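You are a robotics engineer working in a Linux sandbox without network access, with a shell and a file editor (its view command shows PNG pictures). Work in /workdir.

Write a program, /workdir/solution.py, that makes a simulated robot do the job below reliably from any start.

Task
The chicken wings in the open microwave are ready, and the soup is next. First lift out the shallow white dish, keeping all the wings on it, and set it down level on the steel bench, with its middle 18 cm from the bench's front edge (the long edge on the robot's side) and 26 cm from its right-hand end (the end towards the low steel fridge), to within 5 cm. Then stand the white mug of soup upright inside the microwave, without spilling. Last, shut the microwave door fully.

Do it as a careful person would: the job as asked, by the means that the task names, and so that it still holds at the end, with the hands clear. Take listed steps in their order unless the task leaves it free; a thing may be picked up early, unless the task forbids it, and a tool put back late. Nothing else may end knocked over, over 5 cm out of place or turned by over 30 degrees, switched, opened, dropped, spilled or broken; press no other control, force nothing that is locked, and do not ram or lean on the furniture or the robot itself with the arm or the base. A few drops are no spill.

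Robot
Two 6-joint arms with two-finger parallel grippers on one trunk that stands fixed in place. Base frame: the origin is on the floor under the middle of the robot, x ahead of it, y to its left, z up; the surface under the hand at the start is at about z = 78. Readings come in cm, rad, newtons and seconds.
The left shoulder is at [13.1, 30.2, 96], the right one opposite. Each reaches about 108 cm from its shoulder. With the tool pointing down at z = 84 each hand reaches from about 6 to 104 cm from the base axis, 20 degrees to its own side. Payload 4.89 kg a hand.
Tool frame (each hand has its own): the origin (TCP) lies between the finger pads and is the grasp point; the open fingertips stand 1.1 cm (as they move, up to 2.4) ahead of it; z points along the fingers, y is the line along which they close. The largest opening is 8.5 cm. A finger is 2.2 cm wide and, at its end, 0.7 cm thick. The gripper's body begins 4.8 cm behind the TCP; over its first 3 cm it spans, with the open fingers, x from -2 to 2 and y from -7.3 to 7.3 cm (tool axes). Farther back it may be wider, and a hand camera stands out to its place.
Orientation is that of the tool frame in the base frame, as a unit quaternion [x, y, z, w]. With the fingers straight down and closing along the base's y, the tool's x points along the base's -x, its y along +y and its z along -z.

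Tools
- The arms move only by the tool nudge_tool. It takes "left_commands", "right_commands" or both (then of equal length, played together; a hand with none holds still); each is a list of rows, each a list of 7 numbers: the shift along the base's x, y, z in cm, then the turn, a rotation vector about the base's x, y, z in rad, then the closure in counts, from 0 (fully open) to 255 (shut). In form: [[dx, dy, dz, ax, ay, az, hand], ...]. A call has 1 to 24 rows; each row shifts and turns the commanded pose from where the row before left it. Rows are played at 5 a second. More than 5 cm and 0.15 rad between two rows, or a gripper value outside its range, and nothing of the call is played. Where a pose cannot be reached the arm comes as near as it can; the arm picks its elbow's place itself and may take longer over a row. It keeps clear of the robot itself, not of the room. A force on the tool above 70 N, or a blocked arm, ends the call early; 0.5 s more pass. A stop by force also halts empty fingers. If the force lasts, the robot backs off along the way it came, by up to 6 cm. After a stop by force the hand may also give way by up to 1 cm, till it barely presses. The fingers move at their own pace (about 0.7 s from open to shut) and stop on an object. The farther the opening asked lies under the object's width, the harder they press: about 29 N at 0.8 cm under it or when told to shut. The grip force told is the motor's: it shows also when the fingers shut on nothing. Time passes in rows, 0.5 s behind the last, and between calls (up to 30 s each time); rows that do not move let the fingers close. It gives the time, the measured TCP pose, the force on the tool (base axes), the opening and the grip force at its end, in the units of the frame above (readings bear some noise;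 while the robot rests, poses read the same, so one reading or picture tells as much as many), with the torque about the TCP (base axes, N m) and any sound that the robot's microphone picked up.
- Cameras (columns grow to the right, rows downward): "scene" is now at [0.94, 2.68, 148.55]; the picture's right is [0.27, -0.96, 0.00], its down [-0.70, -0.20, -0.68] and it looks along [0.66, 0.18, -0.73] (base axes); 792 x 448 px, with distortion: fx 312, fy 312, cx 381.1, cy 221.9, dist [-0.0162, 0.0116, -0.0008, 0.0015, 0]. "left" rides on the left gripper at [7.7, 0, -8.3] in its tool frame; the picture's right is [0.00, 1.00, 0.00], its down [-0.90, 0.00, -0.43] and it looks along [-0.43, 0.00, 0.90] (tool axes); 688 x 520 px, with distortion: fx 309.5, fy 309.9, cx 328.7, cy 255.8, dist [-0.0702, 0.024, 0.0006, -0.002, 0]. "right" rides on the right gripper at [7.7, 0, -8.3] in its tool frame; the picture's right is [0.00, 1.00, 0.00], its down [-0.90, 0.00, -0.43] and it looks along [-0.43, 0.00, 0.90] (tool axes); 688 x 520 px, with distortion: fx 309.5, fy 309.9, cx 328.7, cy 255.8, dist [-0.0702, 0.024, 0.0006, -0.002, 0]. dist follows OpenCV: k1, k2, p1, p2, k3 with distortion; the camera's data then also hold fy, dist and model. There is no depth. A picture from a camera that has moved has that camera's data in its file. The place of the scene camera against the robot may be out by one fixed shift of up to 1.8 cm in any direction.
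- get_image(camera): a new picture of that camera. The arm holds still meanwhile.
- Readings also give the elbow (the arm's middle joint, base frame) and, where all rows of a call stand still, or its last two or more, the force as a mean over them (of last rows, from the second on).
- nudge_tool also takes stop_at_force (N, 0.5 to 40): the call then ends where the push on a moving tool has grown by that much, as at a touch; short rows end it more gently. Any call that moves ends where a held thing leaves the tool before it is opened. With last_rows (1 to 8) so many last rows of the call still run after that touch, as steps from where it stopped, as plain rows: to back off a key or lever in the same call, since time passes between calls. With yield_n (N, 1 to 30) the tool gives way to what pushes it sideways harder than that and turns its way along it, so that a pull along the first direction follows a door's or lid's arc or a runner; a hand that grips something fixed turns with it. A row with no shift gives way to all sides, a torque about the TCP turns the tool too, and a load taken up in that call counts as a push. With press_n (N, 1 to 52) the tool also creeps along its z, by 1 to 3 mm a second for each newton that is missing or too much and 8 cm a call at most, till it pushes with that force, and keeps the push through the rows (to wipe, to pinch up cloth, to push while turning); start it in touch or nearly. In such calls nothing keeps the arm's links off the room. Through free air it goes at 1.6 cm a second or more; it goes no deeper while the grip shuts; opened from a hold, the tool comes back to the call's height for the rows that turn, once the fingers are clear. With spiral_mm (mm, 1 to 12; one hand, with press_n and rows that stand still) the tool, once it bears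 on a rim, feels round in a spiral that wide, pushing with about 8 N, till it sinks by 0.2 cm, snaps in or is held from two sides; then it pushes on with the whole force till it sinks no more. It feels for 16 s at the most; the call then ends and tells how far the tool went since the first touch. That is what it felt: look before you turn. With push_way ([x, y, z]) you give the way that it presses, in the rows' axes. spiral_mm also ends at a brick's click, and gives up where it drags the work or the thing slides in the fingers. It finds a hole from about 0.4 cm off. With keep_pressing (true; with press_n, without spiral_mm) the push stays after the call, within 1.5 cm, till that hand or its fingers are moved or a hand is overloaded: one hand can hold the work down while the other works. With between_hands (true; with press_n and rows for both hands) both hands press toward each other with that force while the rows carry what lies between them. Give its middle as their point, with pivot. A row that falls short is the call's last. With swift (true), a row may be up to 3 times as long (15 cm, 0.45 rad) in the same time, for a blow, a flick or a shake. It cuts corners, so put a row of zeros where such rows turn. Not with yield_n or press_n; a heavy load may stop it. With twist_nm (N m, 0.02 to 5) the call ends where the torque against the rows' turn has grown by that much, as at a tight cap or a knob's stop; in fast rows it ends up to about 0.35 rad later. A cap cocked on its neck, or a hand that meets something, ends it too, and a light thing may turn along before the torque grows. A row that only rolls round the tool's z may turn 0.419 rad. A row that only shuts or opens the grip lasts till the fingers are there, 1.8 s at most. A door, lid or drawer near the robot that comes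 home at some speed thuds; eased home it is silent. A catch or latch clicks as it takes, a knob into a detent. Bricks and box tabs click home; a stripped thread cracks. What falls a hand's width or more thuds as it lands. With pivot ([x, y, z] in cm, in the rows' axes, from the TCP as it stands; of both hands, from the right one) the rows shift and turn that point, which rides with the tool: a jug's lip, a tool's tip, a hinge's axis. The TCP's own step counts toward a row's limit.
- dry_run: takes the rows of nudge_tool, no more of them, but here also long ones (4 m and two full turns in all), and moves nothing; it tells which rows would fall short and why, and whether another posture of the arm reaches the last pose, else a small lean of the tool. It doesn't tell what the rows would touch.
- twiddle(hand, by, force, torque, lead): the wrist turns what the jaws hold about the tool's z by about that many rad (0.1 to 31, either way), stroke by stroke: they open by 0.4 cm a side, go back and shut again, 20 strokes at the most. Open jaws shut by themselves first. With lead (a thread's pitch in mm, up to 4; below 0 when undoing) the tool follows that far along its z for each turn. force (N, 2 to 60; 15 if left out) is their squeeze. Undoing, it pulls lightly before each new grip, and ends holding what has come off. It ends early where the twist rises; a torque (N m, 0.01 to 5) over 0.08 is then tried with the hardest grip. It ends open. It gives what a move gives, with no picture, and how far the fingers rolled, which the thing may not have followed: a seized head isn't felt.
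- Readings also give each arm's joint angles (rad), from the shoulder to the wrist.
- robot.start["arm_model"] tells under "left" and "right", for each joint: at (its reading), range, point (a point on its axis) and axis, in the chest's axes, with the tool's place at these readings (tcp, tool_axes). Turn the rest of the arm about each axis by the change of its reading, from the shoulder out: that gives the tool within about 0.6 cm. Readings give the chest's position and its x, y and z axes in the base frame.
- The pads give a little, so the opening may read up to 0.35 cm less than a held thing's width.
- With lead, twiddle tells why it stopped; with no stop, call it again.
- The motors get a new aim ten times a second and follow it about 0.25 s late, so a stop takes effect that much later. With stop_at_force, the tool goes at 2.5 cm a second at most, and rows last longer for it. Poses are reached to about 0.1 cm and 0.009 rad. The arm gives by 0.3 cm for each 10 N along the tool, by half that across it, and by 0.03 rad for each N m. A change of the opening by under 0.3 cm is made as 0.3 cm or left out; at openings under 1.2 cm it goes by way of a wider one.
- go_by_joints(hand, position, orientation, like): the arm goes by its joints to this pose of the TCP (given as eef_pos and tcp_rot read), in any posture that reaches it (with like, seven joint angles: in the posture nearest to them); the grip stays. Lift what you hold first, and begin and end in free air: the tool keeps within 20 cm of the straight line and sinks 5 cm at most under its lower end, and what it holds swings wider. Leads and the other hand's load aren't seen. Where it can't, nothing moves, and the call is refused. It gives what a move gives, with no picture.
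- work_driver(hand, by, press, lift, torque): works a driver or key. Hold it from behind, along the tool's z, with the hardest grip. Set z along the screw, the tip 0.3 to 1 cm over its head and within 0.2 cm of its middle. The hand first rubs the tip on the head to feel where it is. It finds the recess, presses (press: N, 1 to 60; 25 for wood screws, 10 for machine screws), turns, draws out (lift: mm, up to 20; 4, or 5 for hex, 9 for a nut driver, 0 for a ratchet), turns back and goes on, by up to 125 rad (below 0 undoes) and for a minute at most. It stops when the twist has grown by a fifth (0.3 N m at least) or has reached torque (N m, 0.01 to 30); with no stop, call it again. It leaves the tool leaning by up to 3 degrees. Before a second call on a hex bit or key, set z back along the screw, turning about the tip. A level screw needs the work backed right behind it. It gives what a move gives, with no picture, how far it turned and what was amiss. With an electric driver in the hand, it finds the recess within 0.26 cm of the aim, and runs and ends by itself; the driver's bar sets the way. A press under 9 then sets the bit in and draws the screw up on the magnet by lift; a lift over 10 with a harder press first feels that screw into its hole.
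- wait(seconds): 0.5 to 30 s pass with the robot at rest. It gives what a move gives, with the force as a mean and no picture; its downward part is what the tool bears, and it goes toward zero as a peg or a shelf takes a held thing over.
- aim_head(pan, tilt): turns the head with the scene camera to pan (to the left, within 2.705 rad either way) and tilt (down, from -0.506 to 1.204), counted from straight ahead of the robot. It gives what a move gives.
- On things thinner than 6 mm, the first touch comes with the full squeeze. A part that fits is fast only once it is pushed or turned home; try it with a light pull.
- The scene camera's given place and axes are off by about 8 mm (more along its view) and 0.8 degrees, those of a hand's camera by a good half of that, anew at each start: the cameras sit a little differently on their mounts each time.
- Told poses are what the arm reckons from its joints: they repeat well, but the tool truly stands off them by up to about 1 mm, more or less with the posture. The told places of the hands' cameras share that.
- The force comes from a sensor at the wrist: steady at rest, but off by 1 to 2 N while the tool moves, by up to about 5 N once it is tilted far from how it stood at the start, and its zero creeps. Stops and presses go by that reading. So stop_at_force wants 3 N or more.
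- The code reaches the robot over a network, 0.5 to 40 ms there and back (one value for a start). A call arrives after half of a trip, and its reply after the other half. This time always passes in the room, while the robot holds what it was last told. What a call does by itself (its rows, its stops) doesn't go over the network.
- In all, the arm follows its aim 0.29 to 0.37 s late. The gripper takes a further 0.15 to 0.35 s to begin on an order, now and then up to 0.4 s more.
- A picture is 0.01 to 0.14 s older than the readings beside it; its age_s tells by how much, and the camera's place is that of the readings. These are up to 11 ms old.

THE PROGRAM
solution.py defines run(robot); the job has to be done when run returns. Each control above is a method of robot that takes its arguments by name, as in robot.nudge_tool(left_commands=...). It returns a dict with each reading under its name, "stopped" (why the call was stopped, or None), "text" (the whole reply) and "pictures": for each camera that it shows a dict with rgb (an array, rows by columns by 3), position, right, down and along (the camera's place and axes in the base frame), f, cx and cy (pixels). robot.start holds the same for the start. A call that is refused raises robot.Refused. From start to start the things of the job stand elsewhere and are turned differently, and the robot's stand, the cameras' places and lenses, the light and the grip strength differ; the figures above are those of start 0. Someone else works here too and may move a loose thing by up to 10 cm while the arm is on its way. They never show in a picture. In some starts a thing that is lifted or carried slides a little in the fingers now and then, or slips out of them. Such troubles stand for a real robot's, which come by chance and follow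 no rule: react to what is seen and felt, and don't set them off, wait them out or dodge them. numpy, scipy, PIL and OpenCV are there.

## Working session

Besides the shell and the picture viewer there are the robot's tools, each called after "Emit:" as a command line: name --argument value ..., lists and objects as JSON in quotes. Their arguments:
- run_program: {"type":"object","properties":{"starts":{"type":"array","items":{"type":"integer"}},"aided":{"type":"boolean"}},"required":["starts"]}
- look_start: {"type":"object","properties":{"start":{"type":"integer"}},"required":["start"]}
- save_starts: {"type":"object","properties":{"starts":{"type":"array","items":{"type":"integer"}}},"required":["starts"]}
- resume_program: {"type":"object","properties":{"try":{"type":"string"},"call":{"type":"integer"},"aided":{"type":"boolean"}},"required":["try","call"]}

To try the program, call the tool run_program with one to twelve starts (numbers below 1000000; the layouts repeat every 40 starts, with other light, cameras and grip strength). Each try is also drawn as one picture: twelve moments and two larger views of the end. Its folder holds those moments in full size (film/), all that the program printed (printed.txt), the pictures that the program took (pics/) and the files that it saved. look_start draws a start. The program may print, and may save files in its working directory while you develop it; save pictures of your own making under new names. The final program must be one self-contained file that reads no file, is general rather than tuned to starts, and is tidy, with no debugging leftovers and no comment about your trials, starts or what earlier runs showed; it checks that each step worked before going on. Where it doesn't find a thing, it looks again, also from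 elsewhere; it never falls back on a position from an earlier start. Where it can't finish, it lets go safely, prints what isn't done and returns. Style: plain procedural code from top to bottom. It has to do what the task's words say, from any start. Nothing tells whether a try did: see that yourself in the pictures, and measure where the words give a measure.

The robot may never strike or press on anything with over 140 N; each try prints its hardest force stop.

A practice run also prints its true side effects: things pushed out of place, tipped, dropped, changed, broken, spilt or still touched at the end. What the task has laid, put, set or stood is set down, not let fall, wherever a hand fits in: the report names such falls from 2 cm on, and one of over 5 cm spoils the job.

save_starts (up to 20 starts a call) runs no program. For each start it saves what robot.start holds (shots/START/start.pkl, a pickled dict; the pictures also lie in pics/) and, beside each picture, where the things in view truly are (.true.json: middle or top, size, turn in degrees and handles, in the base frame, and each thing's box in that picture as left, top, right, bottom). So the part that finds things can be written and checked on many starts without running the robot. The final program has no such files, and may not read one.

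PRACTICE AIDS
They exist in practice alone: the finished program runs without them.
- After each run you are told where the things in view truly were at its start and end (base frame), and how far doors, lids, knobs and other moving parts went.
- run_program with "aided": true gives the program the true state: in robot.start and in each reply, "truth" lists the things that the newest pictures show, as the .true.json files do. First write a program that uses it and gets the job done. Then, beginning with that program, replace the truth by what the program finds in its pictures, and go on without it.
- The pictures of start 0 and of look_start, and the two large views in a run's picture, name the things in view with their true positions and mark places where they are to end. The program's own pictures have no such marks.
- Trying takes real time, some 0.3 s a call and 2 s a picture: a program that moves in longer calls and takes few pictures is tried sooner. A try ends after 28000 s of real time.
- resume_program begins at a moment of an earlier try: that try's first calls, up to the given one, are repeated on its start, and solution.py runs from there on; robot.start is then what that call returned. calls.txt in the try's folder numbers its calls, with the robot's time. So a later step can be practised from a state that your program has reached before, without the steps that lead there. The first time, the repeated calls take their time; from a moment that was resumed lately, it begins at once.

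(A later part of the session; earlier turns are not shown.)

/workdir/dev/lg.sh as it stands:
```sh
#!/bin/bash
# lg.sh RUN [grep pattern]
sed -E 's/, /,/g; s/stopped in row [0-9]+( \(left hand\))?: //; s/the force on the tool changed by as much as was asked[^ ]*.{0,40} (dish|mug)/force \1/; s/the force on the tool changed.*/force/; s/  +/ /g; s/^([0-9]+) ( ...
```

View /tmp/m.png

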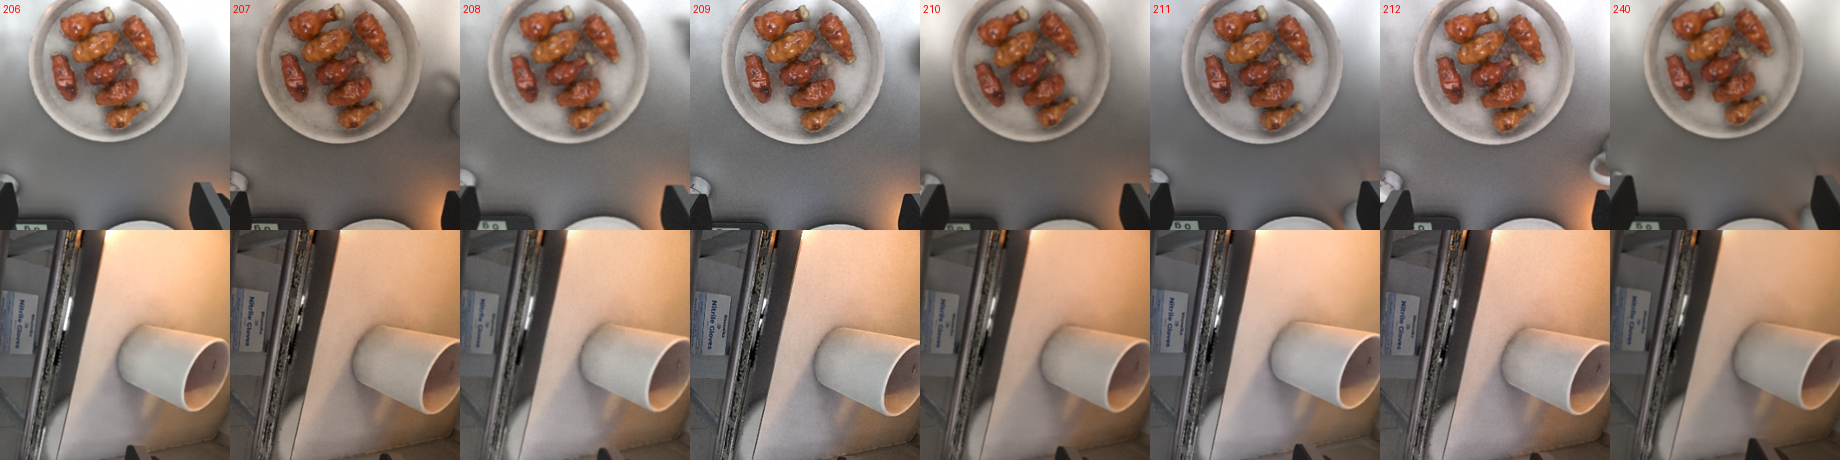

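Emit:
run_program --starts '[213,214,215,216,217,218,219,220,221,222,223,224]'

```text
start 213: the program ran to its end; ended at 233 s after 92 calls; force stops 0; side effects: none; picture: runs/032_start213/film.png
truly, at the start (base frame, cm): wing dish middle [111.3, 41.4, 96.7], turned -90.0 degrees; prep bench top [59.5, 53.0, 78.0], turned -90.0 degrees; mug middle [42.9, 33.2, 82.7], turned 0.0 degrees; microwave door middle [75.4, 62.3, 108.2], turned to 85.0 degrees (shut 0.0, open 105.0)
truly, at the end (base frame, cm): wing dish middle [43.5, 15.8, 79.4], turned -77.0 degrees; prep bench top [59.5, 53.0, 78.0], turned -90.0 degrees; mug middle [110.2, 42.6, 100.1], turned 18.0 degrees; microwave door middle [96.9, 42.3, 108.2], turned to 0.0 degrees (shut 0.0, open 105.0); defrost key middle [96.0, 17.8, 114.8], slid to -0.0 (shut 0.0, open 0.2); half power key middle [96.0, 17.8, 112.8], slid to -0.0 (shut 0.0, open 0.2); number one key middle [96.0, 15.5, 114.1], slid to -0.0 (shut 0.0, open 0.2); medium power key middle [96.0, 17.8, 110.7], slid to -0.0 (shut 0.0, open 0.2); full power key middle [96.0, 17.8, 108.7], slid to -0.0 (shut 0.0, open 0.2); number two key middle [96.0, 13.3, 114.1], slid to -0.0 (shut 0.0, open 0.2); number three key middle [96.0, 15.5, 110.6], slid to -0.0 (shut 0.0, open 0.2); number four key middle [96.0, 13.3, 110.6], slid to -0.0 (shut 0.0, open 0.2); time key middle [96.0, 17.8, 105.9], slid to -0.0 (shut 0.0, open 0.2); number five key middle [96.0, 15.5, 107.1], slid to -0.0 (shut 0.0, open 0.2); number six key middle [96.0, 13.3, 107.1], slid to -0.0 (shut 0.0, open 0.2); stop key middle [96.0, 17.8, 103.1], slid to -0.0 (shut 0.0, open 0.2)
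truly, parts that move: microwave door turns from 0 (shut) to 105 (open) degrees: 85 at the start, -0 to 85 on the way, 0 at the end; defrost key slides from 0 (shut) to 2 (open) mm: -0 at the start, -0 to -0 on the way, -0 at the end; number one key slides from 0 (shut) to 2 (open) mm: -0 at the start, -0 to -0 on the way, -0 at the end; number two key slides from 0 (shut) to 2 (open) mm: -0 at the start, -0 to -0 on the way, -0 at the end; number five key slides from 0 (shut) to 2 (open) mm: -0 at the start, -0 to -0 on the way, -0 at the end; stop key slides from 0 (shut) to 2 (open) mm: -0 at the start, -0 to -0 on the way, -0 at the end; number six key slides from 0 (shut) to 2 (open) mm: -0 at the start, -0 to -0 on the way, -0 at the end; number seven key slides from 0 (shut) to 2 (open) mm: -0 at the start, -0 to -0 on the way, -0 at the end
Done: the dish is on the bench, the mug is in the microwave, the door is shut.

start 214: the program ran to its end; ended at 279 s after 116 calls; force stops 0; side effects: none; picture: runs/032_start214/film.png
truly, at the start (base frame, cm): wing dish middle [111.3, 31.4, 96.7], turned -90.0 degrees; prep bench top [59.5, 43.0, 78.0], turned -90.0 degrees; mug middle [37.9, 37.4, 82.7], turned 66.0 degrees; microwave door middle [75.4, 52.3, 108.2], turned to 85.0 degrees (shut 0.0, open 105.0)
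truly, at the end (base frame, cm): wing dish middle [42.4, 4.5, 79.4], turned -89.0 degrees; prep bench top [59.5, 43.0, 78.0], turned -90.0 degrees; mug middle [110.2, 32.0, 100.1], turned 16.0 degrees; microwave door middle [96.9, 32.3, 108.2], turned to 0.0 degrees (shut 0.0, open 105.0); defrost key middle [96.0, 7.8, 114.8], slid to -0.0 (shut 0.0, open 0.2); half power key middle [96.0, 7.8, 112.8], slid to -0.0 (shut 0.0, open 0.2); number one key middle [96.0, 5.5, 114.1], slid to -0.0 (shut 0.0, open 0.2); medium power key middle [96.0, 7.8, 110.7], slid to -0.0 (shut 0.0, open 0.2); number two key middle [96.0, 3.3, 114.1], slid to -0.0 (shut 0.0, open 0.2); full power key middle [96.0, 7.8, 108.7], slid to -0.0 (shut 0.0, open 0.2); number three key middle [96.0, 5.5, 110.6], slid to -0.0 (shut 0.0, open 0.2); number four key middle [96.0, 3.3, 110.6], slid to -0.0 (shut 0.0, open 0.2); time key middle [96.0, 7.8, 105.9], slid to -0.0 (shut 0.0, open 0.2); number five key middle [96.0, 5.5, 107.1], slid to -0.0 (shut 0.0, open 0.2); number six key middle [96.0, 3.3, 107.1], slid to -0.0 (shut 0.0, open 0.2); stop key middle [96.0, 7.8, 103.1], slid to -0.0 (shut 0.0, open 0.2)
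truly, parts that move: microwave door turns from 0 (shut) to 105 (open) degrees: 85 at the start, -0 to 85 on the way, 0 at the end; defrost key slides from 0 (shut) to 2 (open) mm: -0 at the start, -0 to -0 on the way, -0 at the end; half power key slides from 0 (shut) to 2 (open) mm: -0 at the start, -0 to -0 on the way, -0 at the end; medium power key slides from 0 (shut) to 2 (open) mm: -0 at the start, -0 to -0 on the way, -0 at the end; full power key slides from 0 (shut) to 2 (open) mm: -0 at the start, -0 to -0 on the way, -0 at the end; number one key slides from 0 (shut) to 2 (open) mm: -0 at the start, -0 to -0 on the way, -0 at the end; time key slides from 0 (shut) to 2 (open) mm: -0 at the start, -0 to -0 on the way, -0 at the end; number three key slides from 0 (shut) to 2 (open) mm: -0 at the start, -0 to -0 on the way, -0 at the end
Done: the dish is on the bench, the mug is in the microwave, the door is shut.

start 215: the program ran to its end; ended at 247 s after 93 calls; force stops 0; side effects: none; picture: runs/032_start215/film.png
truly, at the start (base frame, cm): wing dish middle [111.2, 31.4, 96.7], turned -90.0 degrees; prep bench top [59.5, 43.0, 78.0], turned -90.0 degrees; mug middle [40.2, 24.5, 82.7], turned 118.0 degrees; microwave door middle [75.4, 52.3, 108.2], turned to 85.0 degrees (shut 0.0, open 105.0)
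truly, at the end (base frame, cm): wing dish middle [42.6, 4.8, 79.4], turned -88.0 degrees; prep bench top [59.5, 43.0, 78.0], turned -90.0 degrees; mug middle [110.3, 32.0, 100.1], turned 16.0 degrees; microwave door middle [96.9, 32.4, 108.2], turned to 0.0 degrees (shut 0.0, open 105.0); defrost key middle [96.0, 7.8, 114.8], slid to -0.0 (shut 0.0, open 0.2); half power key middle [96.0, 7.8, 112.8], slid to -0.0 (shut 0.0, open 0.2); number one key middle [96.0, 5.5, 114.1], slid to -0.0 (shut 0.0, open 0.2); medium power key middle [96.0, 7.8, 110.7], slid to -0.0 (shut 0.0, open 0.2); number two key middle [96.0, 3.3, 114.1], slid to -0.0 (shut 0.0, open 0.2); full power key middle [96.0, 7.8, 108.7], slid to -0.0 (shut 0.0, open 0.2); number three key middle [96.0, 5.5, 110.6], slid to -0.0 (shut 0.0, open 0.2); number four key middle [96.0, 3.3, 110.6], slid to -0.0 (shut 0.0, open 0.2); time key middle [96.0, 7.8, 105.9], slid to -0.0 (shut 0.0, open 0.2); number five key middle [96.0, 5.5, 107.1], slid to -0.0 (shut 0.0, open 0.2); number six key middle [96.0, 3.3, 107.1], slid to -0.0 (shut 0.0, open 0.2); stop key middle [96.0, 7.8, 103.1], slid to -0.0 (shut 0.0, open 0.2)
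truly, parts that move: microwave door turns from 0 (shut) to 105 (open) degrees: 85 at the start, -0 to 85 on the way, 0 at the end; defrost key slides from 0 (shut) to 2 (open) mm: -0 at the start, -0 to -0 on the way, -0 at the end; half power key slides from 0 (shut) to 2 (open) mm: -0 at the start, -0 to -0 on the way, -0 at the end; medium power key slides from 0 (shut) to 2 (open) mm: -0 at the start, -0 to -0 on the way, -0 at the end; full power key slides from 0 (shut) to 2 (open) mm: -0 at the start, -0 to -0 on the way, -0 at the end; number one key slides from 0 (shut) to 2 (open) mm: -0 at the start, -0 to -0 on the way, -0 at the end; time key slides from 0 (shut) to 2 (open) mm: -0 at the start, -0 to -0 on the way, -0 at the end; number three key slides from 0 (shut) to 2 (open) mm: -0 at the start, -0 to -0 on the way, -0 at the end
Done: the dish is on the bench, the mug is in the microwave, the door is shut.

start 216: the program ran to its end; ended at 230 s after 92 calls; force stops 0; side effects: none; picture: runs/032_start216/film.png
truly, at the start (base frame, cm): wing dish middle [111.3, 31.4, 96.7], turned -90.0 degrees; prep bench top [59.5, 43.0, 78.0], turned -90.0 degrees; mug middle [43.3, 24.5, 82.7], turned -67.0 degrees; microwave door middle [75.4, 52.3, 108.2], turned to 85.0 degrees (shut 0.0, open 105.0); microfibre cloth middle [59.5, 39.5, 78.3], its own corners [[51.4, 46.6, 78.1], [51.4, 46.0, 78.3], [51.8, 46.1, 78.4], [52.1, 46.4, 78.6]], 27% lying open
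truly, at the end (base frame, cm): wing dish middle [41.8, 5.2, 79.4], turned -88.0 degrees; prep bench top [59.5, 43.0, 78.0], turned -90.0 degrees; mug middle [110.2, 32.4, 100.1], turned 17.0 degrees; microwave door middle [96.9, 32.3, 108.2], turned to 0.0 degrees (shut 0.0, open 105.0); defrost key middle [96.0, 7.8, 114.8], slid to -0.0 (shut 0.0, open 0.2); half power key middle [96.0, 7.8, 112.8], slid to -0.0 (shut 0.0, open 0.2); number one key middle [96.0, 5.5, 114.1], slid to -0.0 (shut 0.0, open 0.2); medium power key middle [96.0, 7.8, 110.7], slid to -0.0 (shut 0.0, open 0.2); full power key middle [96.0, 7.8, 108.7], slid to -0.0 (shut 0.0, open 0.2); number two key middle [96.0, 3.3, 114.1], slid to -0.0 (shut 0.0, open 0.2); number three key middle [96.0, 5.5, 110.6], slid to -0.0 (shut 0.0, open 0.2); number four key middle [96.0, 3.3, 110.6], slid to -0.0 (shut 0.0, open 0.2); time key middle [96.0, 7.8, 105.9], slid to -0.0 (shut 0.0, open 0.2); number five key middle [96.0, 5.5, 107.1], slid to -0.0 (shut 0.0, open 0.2); number six key middle [96.0, 3.3, 107.1], slid to -0.0 (shut 0.0, open 0.2); stop key middle [96.0, 7.8, 103.1], slid to -0.0 (shut 0.0, open 0.2)
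truly, parts that move: microwave door turns from 0 (shut) to 105 (open) degrees: 85 at the start, -0 to 85 on the way, 0 at the end; defrost key slides from 0 (shut) to 2 (open) mm: -0 at the start, -0 to -0 on the way, -0 at the end; half power key slides from 0 (shut) to 2 (open) mm: -0 at the start, -0 to -0 on the way, -0 at the end; medium power key slides from 0 (shut) to 2 (open) mm: -0 at the start, -0 to -0 on the way, -0 at the end; full power key slides from 0 (shut) to 2 (open) mm: -0 at the start, -0 to -0 on the way, -0 at the end; number one key slides from 0 (shut) to 2 (open) mm: -0 at the start, -0 to -0 on the way, -0 at the end; time key slides from 0 (shut) to 2 (open) mm: -0 at the start, -0 to -0 on the way, -0 at the end; number three key slides from 0 (shut) to 2 (open) mm: -0 at the start, -0 to -0 on the way, -0 at the end
Done: the dish is on the bench, the mug is in the microwave, the door is shut.

start 217: the program ran to its end; ended at 233 s after 93 calls; force stops 0; side effects: none; picture: runs/032_start217/film.png
truly, at the start (base frame, cm): wing dish middle [111.3, 31.4, 96.7], turned -90.0 degrees; prep bench top [59.5, 43.0, 78.0], turned -90.0 degrees; mug middle [43.1, 28.2, 82.7], turned -60.0 degrees; microwave door middle [75.4, 52.3, 108.2], turned to 85.0 degrees (shut 0.0, open 105.0)
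truly, at the end (base frame, cm): wing dish middle [41.5, 4.4, 79.4], turned -90.0 degrees; prep bench top [59.5, 43.0, 78.0], turned -90.0 degrees; mug middle [110.1, 31.8, 100.1], turned 17.0 degrees; microwave door middle [96.9, 32.3, 108.2], turned to 0.0 degrees (shut 0.0, open 105.0); defrost key middle [96.0, 7.8, 114.8], slid to -0.0 (shut 0.0, open 0.2); half power key middle [96.0, 7.8, 112.8], slid to -0.0 (shut 0.0, open 0.2); number one key middle [96.0, 5.5, 114.1], slid to -0.0 (shut 0.0, open 0.2); medium power key middle [96.0, 7.8, 110.7], slid to -0.0 (shut 0.0, open 0.2); full power key middle [96.0, 7.8, 108.7], slid to -0.0 (shut 0.0, open 0.2); number two key middle [96.0, 3.3, 114.1], slid to -0.0 (shut 0.0, open 0.2); number three key middle [96.0, 5.5, 110.6], slid to -0.0 (shut 0.0, open 0.2); number four key middle [96.0, 3.3, 110.6], slid to -0.0 (shut 0.0, open 0.2); time key middle [96.0, 7.8, 105.9], slid to -0.0 (shut 0.0, open 0.2); number five key middle [96.0, 5.5, 107.1], slid to -0.0 (shut 0.0, open 0.2); number six key middle [96.0, 3.3, 107.1], slid to -0.0 (shut 0.0, open 0.2); stop key middle [96.0, 7.8, 103.1], slid to -0.0 (shut 0.0, open 0.2)
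truly, parts that move: microwave door turns from 0 (shut) to 105 (open) degrees: 85 at the start, -0 to 85 on the way, 0 at the end; half power key slides from 0 (shut) to 2 (open) mm: -0 at the start, -0 to -0 on the way, -0 at the end; defrost key slides from 0 (shut) to 2 (open) mm: -0 at the start, -0 to -0 on the way, -0 at the end; medium power key slides from 0 (shut) to 2 (open) mm: -0 at the start, -0 to -0 on the way, -0 at the end; full power key slides from 0 (shut) to 2 (open) mm: -0 at the start, -0 to -0 on the way, -0 at the end; time key slides from 0 (shut) to 2 (open) mm: -0 at the start, -0 to -0 on the way, -0 at the end; number one key slides from 0 (shut) to 2 (open) mm: -0 at the start, -0 to -0 on the way, -0 at the end; number three key slides from 0 (shut) to 2 (open) mm: -0 at the start, -0 to -0 on the way, -0 at the end
Done: the dish is on the bench, the mug is in the microwave, the door is shut.

start 218: the program ran to its end; ended at 228 s after 92 calls; force stops 0; side effects: none; picture: runs/032_start218/film.png
truly, at the start (base frame, cm): wing dish middle [111.2, 36.4, 96.7], turned -90.0 degrees; prep bench top [59.5, 48.0, 78.0], turned -90.0 degrees; mug middle [40.6, 28.2, 82.7], turned -93.0 degrees; microwave door middle [75.4, 57.3, 108.2], turned to 85.0 degrees (shut 0.0, open 105.0)
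truly, at the end (base frame, cm): wing dish middle [43.1, 10.0, 79.4], turned -84.0 degrees; prep bench top [59.5, 48.0, 78.0], turned -90.0 degrees; mug middle [110.1, 37.0, 100.1], turned 17.0 degrees; microwave door middle [96.9, 37.4, 108.2], turned to 0.0 degrees (shut 0.0, open 105.0); defrost key middle [96.0, 12.8, 114.8], slid to -0.0 (shut 0.0, open 0.2); half power key middle [96.0, 12.8, 112.8], slid to -0.0 (shut 0.0, open 0.2); number one key middle [96.0, 10.5, 114.1], slid to -0.0 (shut 0.0, open 0.2); medium power key middle [96.0, 12.8, 110.7], slid to -0.0 (shut 0.0, open 0.2); number two key middle [96.0, 8.3, 114.1], slid to -0.0 (shut 0.0, open 0.2); full power key middle [96.0, 12.8, 108.7], slid to -0.0 (shut 0.0, open 0.2); number three key middle [96.0, 10.5, 110.6], slid to -0.0 (shut 0.0, open 0.2); number four key middle [96.0, 8.3, 110.6], slid to -0.0 (shut 0.0, open 0.2); time key middle [96.0, 12.8, 105.9], slid to -0.0 (shut 0.0, open 0.2); number five key middle [96.0, 10.5, 107.1], slid to -0.0 (shut 0.0, open 0.2); number six key middle [96.0, 8.3, 107.1], slid to -0.0 (shut 0.0, open 0.2); stop key middle [96.0, 12.8, 103.1], slid to -0.0 (shut 0.0, open 0.2)
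truly, parts that move: microwave door turns from 0 (shut) to 105 (open) degrees: 85 at the start, -0 to 85 on the way, 0 at the end; defrost key slides from 0 (shut) to 2 (open) mm: -0 at the start, -0 to -0 on the way, -0 at the end; half power key slides from 0 (shut) to 2 (open) mm: -0 at the start, -0 to -0 on the way, -0 at the end; medium power key slides from 0 (shut) to 2 (open) mm: -0 at the start, -0 to -0 on the way, -0 at the end; full power key slides from 0 (shut) to 2 (open) mm: -0 at the start, -0 to -0 on the way, -0 at the end; number one key slides from 0 (shut) to 2 (open) mm: -0 at the start, -0 to -0 on the way, -0 at the end; number three key slides from 0 (shut) to 2 (open) mm: -0 at the start, -0 to -0 on the way, -0 at the end; time key slides from 0 (shut) to 2 (open) mm: -0 at the start, -0 to -0 on the way, -0 at the end
Done: the dish is on the bench, the mug is in the microwave, the door is shut.

start 219: the program ran to its end; ended at 241 s after 94 calls; force stops 0; side effects: none; picture: runs/032_start219/film.png
truly, at the start (base frame, cm): wing dish middle [111.3, 41.4, 96.7], turned -90.0 degrees; prep bench top [59.5, 53.0, 78.0], turned -90.0 degrees; mug middle [31.2, 50.3, 82.7], turned -178.0 degrees; microwave door middle [75.4, 62.3, 108.2], turned to 85.0 degrees (shut 0.0, open 105.0)
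truly, at the end (base frame, cm): wing dish middle [43.7, 15.4, 79.4], turned -78.0 degrees; prep bench top [59.5, 53.0, 78.0], turned -90.0 degrees; mug middle [110.0, 42.2, 100.1], turned 17.0 degrees; microwave door middle [96.9, 42.3, 108.2], turned to 0.0 degrees (shut 0.0, open 105.0); defrost key middle [96.0, 17.8, 114.8], slid to -0.0 (shut 0.0, open 0.2); half power key middle [96.0, 17.8, 112.8], slid to -0.0 (shut 0.0, open 0.2); number one key middle [96.0, 15.5, 114.1], slid to -0.0 (shut 0.0, open 0.2); medium power key middle [96.0, 17.8, 110.7], slid to -0.0 (shut 0.0, open 0.2); full power key middle [96.0, 17.8, 108.7], slid to -0.0 (shut 0.0, open 0.2); number two key middle [96.0, 13.3, 114.1], slid to -0.0 (shut 0.0, open 0.2); number three key middle [96.0, 15.5, 110.6], slid to -0.0 (shut 0.0, open 0.2); number four key middle [96.0, 13.3, 110.6], slid to -0.0 (shut 0.0, open 0.2); time key middle [96.0, 17.8, 105.9], slid to -0.0 (shut 0.0, open 0.2); number five key middle [96.0, 15.5, 107.1], slid to -0.0 (shut 0.0, open 0.2); number six key middle [96.0, 13.3, 107.1], slid to -0.0 (shut 0.0, open 0.2); stop key middle [96.0, 17.8, 103.1], slid to -0.0 (shut 0.0, open 0.2)
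truly, parts that move: microwave door turns from 0 (shut) to 105 (open) degrees: 85 at the start, -0 to 85 on the way, 0 at the end; full power key slides from 0 (shut) to 2 (open) mm: -0 at the start, -0 to -0 on the way, -0 at the end; number three key slides from 0 (shut) to 2 (open) mm: -0 at the start, -0 to -0 on the way, -0 at the end; number five key slides from 0 (shut) to 2 (open) mm: -0 at the start, -0 to -0 on the way, -0 at the end; number four key slides from 0 (shut) to 2 (open) mm: -0 at the start, -0 to -0 on the way, -0 at the end; number six key slides from 0 (shut) to 2 (open) mm: -0 at the start, -0 to -0 on the way, -0 at the end; number seven key slides from 0 (shut) to 2 (open) mm: -0 at the start, -0 to -0 on the way, -0 at the end; defrost key slides from 0 (shut) to 2 (open) mm: -0 at the start, -0 to -0 on the way, -0 at the end
Done: the dish is on the bench, the mug is in the microwave, the door is shut.

start 220: the program ran to its end; ended at 232 s after 94 calls; force stops 0; side effects: none; picture: runs/032_start220/film.png
truly, at the start (base frame, cm): wing dish middle [111.3, 31.4, 96.7], turned -90.0 degrees; prep bench top [59.5, 43.0, 78.0], turned -90.0 degrees; mug middle [31.9, 34.8, 82.7], turned 57.0 degrees; microwave door middle [75.4, 52.3, 108.2], turned to 85.0 degrees (shut 0.0, open 105.0); soup tub lid middle [59.0, 81.5, 91.8], turned -90.0 degrees
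truly, at the end (base frame, cm): wing dish middle [43.2, 5.3, 79.4], turned -87.0 degrees; prep bench top [59.5, 43.0, 78.0], turned -90.0 degrees; mug middle [110.1, 32.4, 100.1], turned 17.0 degrees; microwave door middle [96.9, 32.3, 108.2], turned to 0.0 degrees (shut 0.0, open 105.0); defrost key middle [96.0, 7.8, 114.8], slid to -0.0 (shut 0.0, open 0.2); half power key middle [96.0, 7.8, 112.8], slid to -0.0 (shut 0.0, open 0.2); number one key middle [96.0, 5.5, 114.1], slid to -0.0 (shut 0.0, open 0.2); medium power key middle [96.0, 7.8, 110.7], slid to -0.0 (shut 0.0, open 0.2); full power key middle [96.0, 7.8, 108.7], slid to -0.0 (shut 0.0, open 0.2); number two key middle [96.0, 3.3, 114.1], slid to -0.0 (shut 0.0, open 0.2); number three key middle [96.0, 5.5, 110.6], slid to -0.0 (shut 0.0, open 0.2); number four key middle [96.0, 3.3, 110.6], slid to -0.0 (shut 0.0, open 0.2); time key middle [96.0, 7.8, 105.9], slid to -0.0 (shut 0.0, open 0.2); number five key middle [96.0, 5.5, 107.1], slid to -0.0 (shut 0.0, open 0.2); number six key middle [96.0, 3.3, 107.1], slid to -0.0 (shut 0.0, open 0.2); stop key middle [96.0, 7.8, 103.1], slid to -0.0 (shut 0.0, open 0.2)
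truly, parts that move: microwave door turns from 0 (shut) to 105 (open) degrees: 85 at the start, -0 to 85 on the way, 0 at the end; defrost key slides from 0 (shut) to 2 (open) mm: -0 at the start, -0 to -0 on the way, -0 at the end; half power key slides from 0 (shut) to 2 (open) mm: -0 at the start, -0 to -0 on the way, -0 at the end; medium power key slides from 0 (shut) to 2 (open) mm: -0 at the start, -0 to -0 on the way, -0 at the end; full power key slides from 0 (shut) to 2 (open) mm: -0 at the start, -0 to -0 on the way, -0 at the end; number one key slides from 0 (shut) to 2 (open) mm: -0 at the start, -0 to -0 on the way, -0 at the end; time key slides from 0 (shut) to 2 (open) mm: -0 at the start, -0 to -0 on the way, -0 at the end; number three key slides from 0 (shut) to 2 (open) mm: -0 at the start, -0 to -0 on the way, -0 at the end
Done: the dish is on the bench, the mug is in the microwave, the door is shut.

start 221: the program ran to its end; ended at 230 s after 92 calls; force stops 0; side effects: none; picture: runs/032_start221/film.png
truly, at the start (base frame, cm): wing dish middle [111.3, 31.4, 96.7], turned -90.0 degrees; prep bench top [59.5, 43.0, 78.0], turned -90.0 degrees; mug middle [29.5, 30.3, 82.7], turned -101.0 degrees; microwave door middle [75.4, 52.3, 108.2], turned to 85.0 degrees (shut 0.0, open 105.0); microfibre cloth middle [59.5, 39.5, 78.3], its own corners [[51.4, 46.6, 78.1], [51.4, 46.0, 78.3], [51.8, 46.1, 78.4], [52.1, 46.4, 78.6]], 27% lying open
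truly, at the end (base frame, cm): wing dish middle [43.7, 5.5, 79.4], turned -88.0 degrees; prep bench top [59.5, 43.0, 78.0], turned -90.0 degrees; mug middle [110.1, 32.5, 100.1], turned 18.0 degrees; microwave door middle [96.9, 32.3, 108.2], turned to 0.0 degrees (shut 0.0, open 105.0); defrost key middle [96.0, 7.8, 114.8], slid to -0.0 (shut 0.0, open 0.2); half power key middle [96.0, 7.8, 112.8], slid to -0.0 (shut 0.0, open 0.2); number one key middle [96.0, 5.5, 114.1], slid to -0.0 (shut 0.0, open 0.2); medium power key middle [96.0, 7.8, 110.7], slid to -0.0 (shut 0.0, open 0.2); full power key middle [96.0, 7.8, 108.7], slid to -0.0 (shut 0.0, open 0.2); number two key middle [96.0, 3.3, 114.1], slid to -0.0 (shut 0.0, open 0.2); number three key middle [96.0, 5.5, 110.6], slid to -0.0 (shut 0.0, open 0.2); number four key middle [96.0, 3.3, 110.6], slid to -0.0 (shut 0.0, open 0.2); time key middle [96.0, 7.8, 105.9], slid to -0.0 (shut 0.0, open 0.2); number five key middle [96.0, 5.5, 107.1], slid to -0.0 (shut 0.0, open 0.2); number six key middle [96.0, 3.3, 107.1], slid to -0.0 (shut 0.0, open 0.2); stop key middle [96.0, 7.8, 103.1], slid to -0.0 (shut 0.0, open 0.2)
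truly, parts that move: microwave door turns from 0 (shut) to 105 (open) degrees: 85 at the start, -0 to 85 on the way, 0 at the end; defrost key slides from 0 (shut) to 2 (open) mm: -0 at the start, -0 to -0 on the way, -0 at the end; half power key slides from 0 (shut) to 2 (open) mm: -0 at the start, -0 to -0 on the way, -0 at the end; medium power key slides from 0 (shut) to 2 (open) mm: -0 at the start, -0 to -0 on the way, -0 at the end; full power key slides from 0 (shut) to 2 (open) mm: -0 at the start, -0 to -0 on the way, -0 at the end; number one key slides from 0 (shut) to 2 (open) mm: -0 at the start, -0 to -0 on the way, -0 at the end; time key slides from 0 (shut) to 2 (open) mm: -0 at the start, -0 to -0 on the way, -0 at the end; number three key slides from 0 (shut) to 2 (open) mm: -0 at the start, -0 to -0 on the way, -0 at the end
Done: the dish is on the bench, the mug is in the microwave, the door is shut.

start 222: the program ran to its end; ended at 229 s after 92 calls; force stops 0; side effects: none; picture: runs/032_start222/film.png
truly, at the start (base frame, cm): wing dish middle [111.3, 36.4, 96.7], turned -90.0 degrees; prep bench top [59.5, 48.0, 78.0], turned -90.0 degrees; mug middle [41.6, 32.9, 82.7], turned -58.0 degrees; microwave top [118.9, 38.8, 95.3], turned -90.0 degrees; microwave door middle [75.4, 57.3, 108.2], turned to 85.0 degrees (shut 0.0, open 105.0)
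truly, at the end (base frame, cm): wing dish middle [43.5, 10.1, 79.4], turned -83.0 degrees; prep bench top [59.5, 48.0, 78.0], turned -90.0 degrees; mug middle [110.1, 37.2, 100.1], turned 17.0 degrees; microwave door middle [96.9, 37.3, 108.2], turned to 0.0 degrees (shut 0.0, open 105.0); defrost key middle [96.0, 12.8, 114.8], slid to -0.0 (shut 0.0, open 0.2); half power key middle [96.0, 12.8, 112.8], slid to -0.0 (shut 0.0, open 0.2); number one key middle [96.0, 10.5, 114.1], slid to -0.0 (shut 0.0, open 0.2); medium power key middle [96.0, 12.8, 110.7], slid to -0.0 (shut 0.0, open 0.2); full power key middle [96.0, 12.8, 108.7], slid to -0.0 (shut 0.0, open 0.2); number two key middle [96.0, 8.3, 114.1], slid to -0.0 (shut 0.0, open 0.2); number three key middle [96.0, 10.5, 110.6], slid to -0.0 (shut 0.0, open 0.2); number four key middle [96.0, 8.3, 110.6], slid to -0.0 (shut 0.0, open 0.2); time key middle [96.0, 12.8, 105.9], slid to -0.0 (shut 0.0, open 0.2); number five key middle [96.0, 10.5, 107.1], slid to -0.0 (shut 0.0, open 0.2); number six key middle [96.0, 8.3, 107.1], slid to -0.0 (shut 0.0, open 0.2); stop key middle [96.0, 12.8, 103.1], slid to -0.0 (shut 0.0, open 0.2)
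truly, parts that move: microwave door turns from 0 (shut) to 105 (open) degrees: 85 at the start, -0 to 85 on the way, 0 at the end; defrost key slides from 0 (shut) to 2 (open) mm: -0 at the start, -0 to -0 on the way, -0 at the end; half power key slides from 0 (shut) to 2 (open) mm: -0 at the start, -0 to -0 on the way, -0 at the end; medium power key slides from 0 (shut) to 2 (open) mm: -0 at the start, -0 to -0 on the way, -0 at the end; full power key slides from 0 (shut) to 2 (open) mm: -0 at the start, -0 to -0 on the way, -0 at the end; number one key slides from 0 (shut) to 2 (open) mm: -0 at the start, -0 to -0 on the way, -0 at the end; time key slides from 0 (shut) to 2 (open) mm: -0 at the start, -0 to -0 on the way, -0 at the end; number three key slides from 0 (shut) to 2 (open) mm: -0 at the start, -0 to -0 on the way, -0 at the end
Done: the dish is on the bench, the mug is in the microwave, the door is shut.

start 223: the program ran to its end; ended at 204 s after 83 calls; force stops 0; side effects: none; picture: runs/032_start223/film.png
truly, at the start (base frame, cm): wing dish middle [111.3, 31.4, 96.7], turned -90.0 degrees; prep bench top [59.5, 43.0, 78.0], turned -90.0 degrees; mug middle [31.1, 31.3, 82.7], turned 180.0 degrees; microwave door middle [75.4, 52.3, 108.2], turned to 85.0 degrees (shut 0.0, open 105.0)
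truly, at the end (base frame, cm): wing dish middle [42.9, 5.0, 79.4], turned -87.0 degrees; prep bench top [59.5, 43.0, 78.0], turned -90.0 degrees; mug middle [69.6, 24.2, 82.7], turned 18.0 degrees; microwave top [118.9, 33.8, 95.3], turned -90.0 degrees; microwave door middle [75.4, 52.3, 108.2], turned to 85.0 degrees (shut 0.0, open 105.0); microfibre cloth middle [59.5, 39.5, 78.3], its own corners [[51.4, 46.6, 78.1], [51.4, 46.0, 78.3], [51.8, 46.1, 78.4], [52.1, 46.4, 78.6]], 27% lying open; chicken drumette middle [49.7, 8.0, 80.1], turned 116.0 degrees; side plate middle [80.5, 11.0, 79.0], turned -90.0 degrees; chicken wing flat middle [46.3, 6.4, 80.2], turned -67.0 degrees; chicken drumette middle [42.9, 5.2, 80.3], turned 118.0 degrees; chicken drumette middle [38.8, 9.8, 80.1], turned 37.0 degrees; chicken wing flat middle [44.3, -1.3, 80.1], turned -163.0 degrees; chicken wing flat middle [39.7, 3.2, 80.0], turned -64.0 degrees; utensil drawer middle [42.5, 14.0, 66.7], slid to 0.0 (shut 0.0, open 36.0); chicken drumette middle [36.7, 1.9, 80.2], turned 110.0 degrees; air filter flap middle [98.6, 27.1, 89.6], turned to 0.0 degrees (shut 0.0, open 60.0)
truly, parts that move: microwave door turns from 0 (shut) to 105 (open) degrees: 85 at the start, 85 to 85 on the way, 85 at the end; half power key slides from 0 (shut) to 2 (open) mm: -0 at the start, -0 to -0 on the way, -0 at the end; defrost key slides from 0 (shut) to 2 (open) mm: -0 at the start, -0 to -0 on the way, -0 at the end; medium power key slides from 0 (shut) to 2 (open) mm: -0 at the start, -0 to -0 on the way, -0 at the end; full power key slides from 0 (shut) to 2 (open) mm: -0 at the start, -0 to -0 on the way, -0 at the end; number one key slides from 0 (shut) to 2 (open) mm: -0 at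 the start, -0 to -0 on the way, -0 at the end; time key slides from 0 (shut) to 2 (open) mm: -0 at the start, -0 to -0 on the way, -0 at the end; number three key slides from 0 (shut) to 2 (open) mm: -0 at the start, -0 to -0 on the way, -0 at the end
Stopped: stopped in row 6 (left hand): the held thing left the tool; the commanded pose is now the measured one. Not done: stand the mug in the microwave, shut the door.

start 224: the program ran to its end; ended at 226 s after 92 calls; force stops 0; side effects: none; picture: runs/032_start224/film.png
truly, at the start (base frame, cm): wing dish middle [111.3, 41.4, 96.7], turned -90.0 degrees; prep bench top [59.5, 53.0, 78.0], turned -90.0 degrees; mug middle [43.9, 40.4, 82.7], turned -20.0 degrees; microwave door middle [75.4, 62.3, 108.2], turned to 85.0 degrees (shut 0.0, open 105.0)
truly, at the end (base frame, cm): wing dish middle [43.7, 15.2, 79.4], turned -78.0 degrees; prep bench top [59.5, 53.0, 78.0], turned -90.0 degrees; mug middle [110.2, 42.0, 100.1], turned 17.0 degrees; microwave door middle [96.9, 42.3, 108.2], turned to 0.0 degrees (shut 0.0, open 105.0); defrost key middle [96.0, 17.8, 114.8], slid to -0.0 (shut 0.0, open 0.2); half power key middle [96.0, 17.8, 112.8], slid to -0.0 (shut 0.0, open 0.2); number one key middle [96.0, 15.5, 114.1], slid to -0.0 (shut 0.0, open 0.2); medium power key middle [96.0, 17.8, 110.7], slid to -0.0 (shut 0.0, open 0.2); full power key middle [96.0, 17.8, 108.7], slid to -0.0 (shut 0.0, open 0.2); number two key middle [96.0, 13.3, 114.1], slid to -0.0 (shut 0.0, open 0.2); number three key middle [96.0, 15.5, 110.6], slid to -0.0 (shut 0.0, open 0.2); number four key middle [96.0, 13.3, 110.6], slid to -0.0 (shut 0.0, open 0.2); time key middle [96.0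, 17.8, 105.9], slid to -0.0 (shut 0.0, open 0.2); number five key middle [96.0, 15.5, 107.1], slid to -0.0 (shut 0.0, open 0.2); number six key middle [96.0, 13.3, 107.1], slid to -0.0 (shut 0.0, open 0.2); stop key middle [96.0, 17.8, 103.1], slid to -0.0 (shut 0.0, open 0.2)
truly, parts that move: microwave door turns from 0 (shut) to 105 (open) degrees: 85 at the start, -0 to 85 on the way, 0 at the end; defrost key slides from 0 (shut) to 2 (open) mm: -0 at the start, -0 to -0 on the way, -0 at the end; half power key slides from 0 (shut) to 2 (open) mm: -0 at the start, -0 to -0 on the way, -0 at the end; medium power key slides from 0 (shut) to 2 (open) mm: -0 at the start, -0 to -0 on the way, -0 at the end; full power key slides from 0 (shut) to 2 (open) mm: -0 at the start, -0 to -0 on the way, -0 at the end; number one key slides from 0 (shut) to 2 (open) mm: -0 at the start, -0 to -0 on the way, -0 at the end; number three key slides from 0 (shut) to 2 (open) mm: -0 at the start, -0 to -0 on the way, -0 at the end; time key slides from 0 (shut) to 2 (open) mm: -0 at the start, -0 to -0 on the way, -0 at the end
Done: the dish is on the bench, the mug is in the microwave, the door is shut.
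```

```bash
cd /workdir; sed -n '58,90p' runs/032_start223/calls.txt | awk '{printf "%s:%s:%s ", $1,$2,substr($4,1,3)}'; echo; sed -n '58,95p' runs/032_start221/calls.txt | awk '{printf "%s:%s:%s ", $1,$2,substr($4,1,3)}'; echo;  sed -n '58,118p' runs/032_start214/calls.txt | awk '{printf "%s:%s:%s ", $1,$2,substr($4,1,3)}'; echo; ls runs/032_start223/film; grep -h "left the tool" runs/*/log.txt | cut -c1-200; dev/lg.sh 019_start103 | sed -n '62,120p' | grep -v 'SEE\|PIC\|look' | cut -c1-150 | sed -E 's/dish\[[^]]*\][-0-9\/]+//'
```

```text
58:145.9:nud 59:145.9:get 60:147.3:nud 61:150.5:nud 62:152.3:nud 63:153.9:nud 64:157.8:nud 65:161.6:nud 66:163.6:nud 67:165.6:nud 68:167.6:nud 69:170.2:nud 70:172.0:nud 71:174.8:nud 72:176.8:nud 73:176.8:get 74:179.0:nud 75:182.4:nud 76:184.3:nud 77:185.7:nud 78:187.2:nud 79:188.2:nud 80:189.4:nud 81:194.4:nud 82:200.7:nud 83:203.9:nud 
58:139.4:nud 59:142.7:nud 60:144.5:nud 61:145.9:nud 62:151.2:nud 63:153.4:nud 64:155.7:nud 65:157.9:nud 66:160.5:nud 67:162.3:nud 68:165.2:nud 69:167.0:nud 70:167.0:get 71:169.2:nud 72:172.5:nud 73:174.5:nud 74:176.1:nud 75:179.4:nud 76:183.4:nud 77:186.5:nud 78:188.1:nud 79:191.1:nud 80:193.4:nud 81:198.6:nud 82:198.6:get 83:204.4:nud 84:204.4:get 85:206.7:nud 86:210.1:nud 87:212.0:nud 88:214.4:nud 89:219.9:nud 90:223.9:nud 91:228.5:nud 92:230.3:nud 
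58:140.6:get 59:142.0:nud 60:145.4:nud 61:147.2:nud 62:148.8:nud 63:151.4:nud 64:152.4:nud 65:154.2:nud 66:156.7:nud 67:161.7:nud 68:161.7:get 69:167.3:nud 70:167.3:get 71:168.7:nud 72:171.9:nud 73:173.7:nud 74:175.1:nud 75:176.2:nud 76:178.0:nud 77:180.4:nud 78:185.6:nud 79:185.6:get 80:191.2:nud 81:191.2:get 82:192.6:nud 83:196.0:nud 84:197.8:nud 85:199.4:nud 86:200.4:nud 87:202.7:nud 88:204.9:nud 89:207.1:nud 90:209.8:nud 91:211.4:nud 92:214.2:nud 93:216.0:nud 94:216.0:get 95:218.4:nud 96:221.6:nud 97:223.6:nud 98:225.2:nud 99:228.4:nud 100:232.5:nud 101:235.3:nud 102:237.2:nud 103:240.2:nud 104:242.4:nud 105:247.6:nud 106:247.6:get 107:253.4:nud 108:253.4:get 109:255.6:nud 110:259.0:nud 111:260.8:nud 112:263.2:nud 113:268.7:nud 114:272.7:nud 115:277.3:nud 116:279.1:nud 
00_0s.png
01_13s.png
02_32s.png
03_47s.png
04_69s.png
05_81s.png
06_99s.png
07_112s.png
08_135s.png
09_154s.png
10_184s.png
11_204s.png
P wing dish 64.6 17.3 0.0 -8.0 0 stopped in row 2 (left hand): the held thing left the tool; the commanded pose is now the measured one
57 grasp_mug 144.9 p [32.76,31.15,90.94] F [0.0,-0.3,-0.1] w 8.32 gf 0.1  mug[31.1,31.3,82.7]180/0 wt [0,0]
58 feel:grasp_mug 148.2 p [32.81,31.16,84.41] F [-0.1,0.0,0.4] w 8.32 gf 0.1  mug[31.1,31.3,82.7]180/0 wt [0,0]
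59 set_fingers:grasp_mug 150.1 p [32.81,31.17,84.44] F [-0.1,-0.1,0.6] w 7.88 gf 22.8  mug[31.1,31.2,82.7]180/0 wt [0,0]
60 carry_mug/grasp_mug 151.8 p [32.75,31.18,86.67] F [0.2,0.0,-4.8] w 7.88 gf 22.9  mug[31.0,31.2,85.0]180/1 wt [0,0]
61 carry_mug/stage_mug 155.7 p [36.68,27.71,86.71] F [-0.7,1.2,4.4] w 7.88 gf 23.0  mug[36.2,29.2,82.7]104/0 wt [0,0]
62 carry_mug/stage_mug 159.6 p [40.52,24.19,86.68] F [0.5,3.1,4.3] w 7.88 gf 22.7  mug[41.9,24.9,82.8]24/0 wt [0,0]
63 feel:stand_mug 160.7 p [40.53,24.19,86.66] F [-0.1,1.4,1.3] w 7.88 gf 22.6 STOP force mug[41.9,24.9,82.7]24/0 wt [0,0]
64 set_fingers:stand_mug 162.4 p [40.54,24.19,86.66] F [0.0,0.1,0.4] w 8.51 gf 0.0  mug[41.9,24.9,82.7]24/0 wt [0,0]
65 carry_mug 164.8 p [40.51,24.1,98.04] F [0.0,0.0,-0.2] w 8.51 gf 0.0  mug[41.9,24.9,82.7]24/0 wt [0,0]
70 grasp_mug 176.1 p [40.22,24.36,90.93] F [0.3,0.0,0.5] w 8.51 gf 0.0  mug[41.9,24.9,82.7]24/0 wt [0,0]
71 feel:grasp_mug 179.4 p [40.18,24.31,84.46] F [0.4,-0.2,0.0] w 8.51 gf 0.0  mug[41.9,24.9,82.7]24/0 wt [0,0]
72 set_fingers:grasp_mug 181.3 p [40.19,24.33,84.49] F [-0.1,0.1,2.9] w 7.7 gf 22.8  mug[41.8,25.1,82.7]24/0 wt [0,0]
73 carry_mug/grasp_mug 183.0 p [40.21,24.29,86.62] F [0.1,-0.3,-5.1] w 7.7 gf 22.9  mug[41.9,25.1,84.9]24/1 wt [0,0]
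74 carry_mug/stage_mug 184.1 p [40.61,24.19,86.62] F [0.1,0.2,-4.9] w 7.7 gf 22.6  mug[42.3,24.7,84.9]17/0 wt [0,0]
75 carry_mug/stage_mug 186.4 p [50.97,24.28,86.57] F [-0.1,0.2,-5.0] w 7.7 gf 22.8  mug[52.7,24.8,84.8]17/0 wt [0,0]
76 carry_mug/stage_mug 188.7 p [61.51,24.32,86.66] F [-0.1,-0.3,-4.9] w 7.7 gf 22.2  mug[63.2,24.9,84.9]18/0 wt [0,0]
77 carry_mug/stage_mug 191.0 p [71.91,24.55,86.61] F [0.0,0.0,-4.9] w 7.7 gf 22.2  mug[73.6,25.1,84.9]17/0 wt [0,0]
78 feel:stand_mug 193.6 p [71.94,24.57,84.5] F [-0.4,0.3,-1.6] w 7.7 gf 22.6 STOP force mug[73.7,25.1,82.8]17/0 wt [0,0]
79 set_fingers:stand_mug 195.5 p [71.93,24.57,84.5] F [0.1,0.0,0.2] w 8.51 gf 0.1  mug[73.7,25.1,82.7]17/0 wt [0,0]
80 stage_mug 198.4 p [71.9,24.55,97.96] F [0.0,0.0,-0.2] w 8.51 gf 0.1  mug[73.7,25.1,82.7]17/0 wt []
81 put_mug_in 200.3 p [71.85,24.57,97.0] F [0.9,-1.3,0.8] w 8.51 gf 0.1  mug[73.7,25.1,82.7]17/0 wt []
83 grasp_mug 202.5 p [71.62,24.67,91.24] F [1.0,-2.1,1.6] w 8.51 gf 0.1  mug[73.7,25.1,82.7]17/0 wt [0]
84 feel:grasp_mug 205.8 p [71.61,24.7,84.8] F [0.9,-2.3,1.7] w 8.51 gf 0.1  mug[73.7,25.1,82.7]17/0 wt [0,0]
85 set_fingers:grasp_mug 207.7 p [71.64,24.61,84.81] F [1.3,-2.3,1.7] w 7.7 gf 22.7  mug[73.7,25.3,82.7]18/0 wt [0,0]
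86 carry_mug/grasp_mug 209.3 p [71.6,24.71,87.07] F [0.8,-2.1,1.7] w 7.84 gf 10.4  mug[73.7,25.4,82.7]20/0 wt [0,0]
87 feel:stand_mug 210.5 p [71.61,24.71,87.08] F [1.4,-2.4,-1.2] w 7.81 gf 22.5 STOP force mug[73.7,25.4,82.8]20/0 wt [0,0]
88 set_fingers:stand_mug 212.4 p [71.61,24.71,87.08] F [1.2,-2.5,1.3] w 8.51 gf 0.0  mug[73.7,25.4,82.7]20/0 wt [0,0]
89 carry_mug 214.9 p [71.6,24.71,97.95] F [0.9,-2.3,1.2] w 8.51 gf 0.0  mug[73.7,25.4,82.7]20/0 wt []
```

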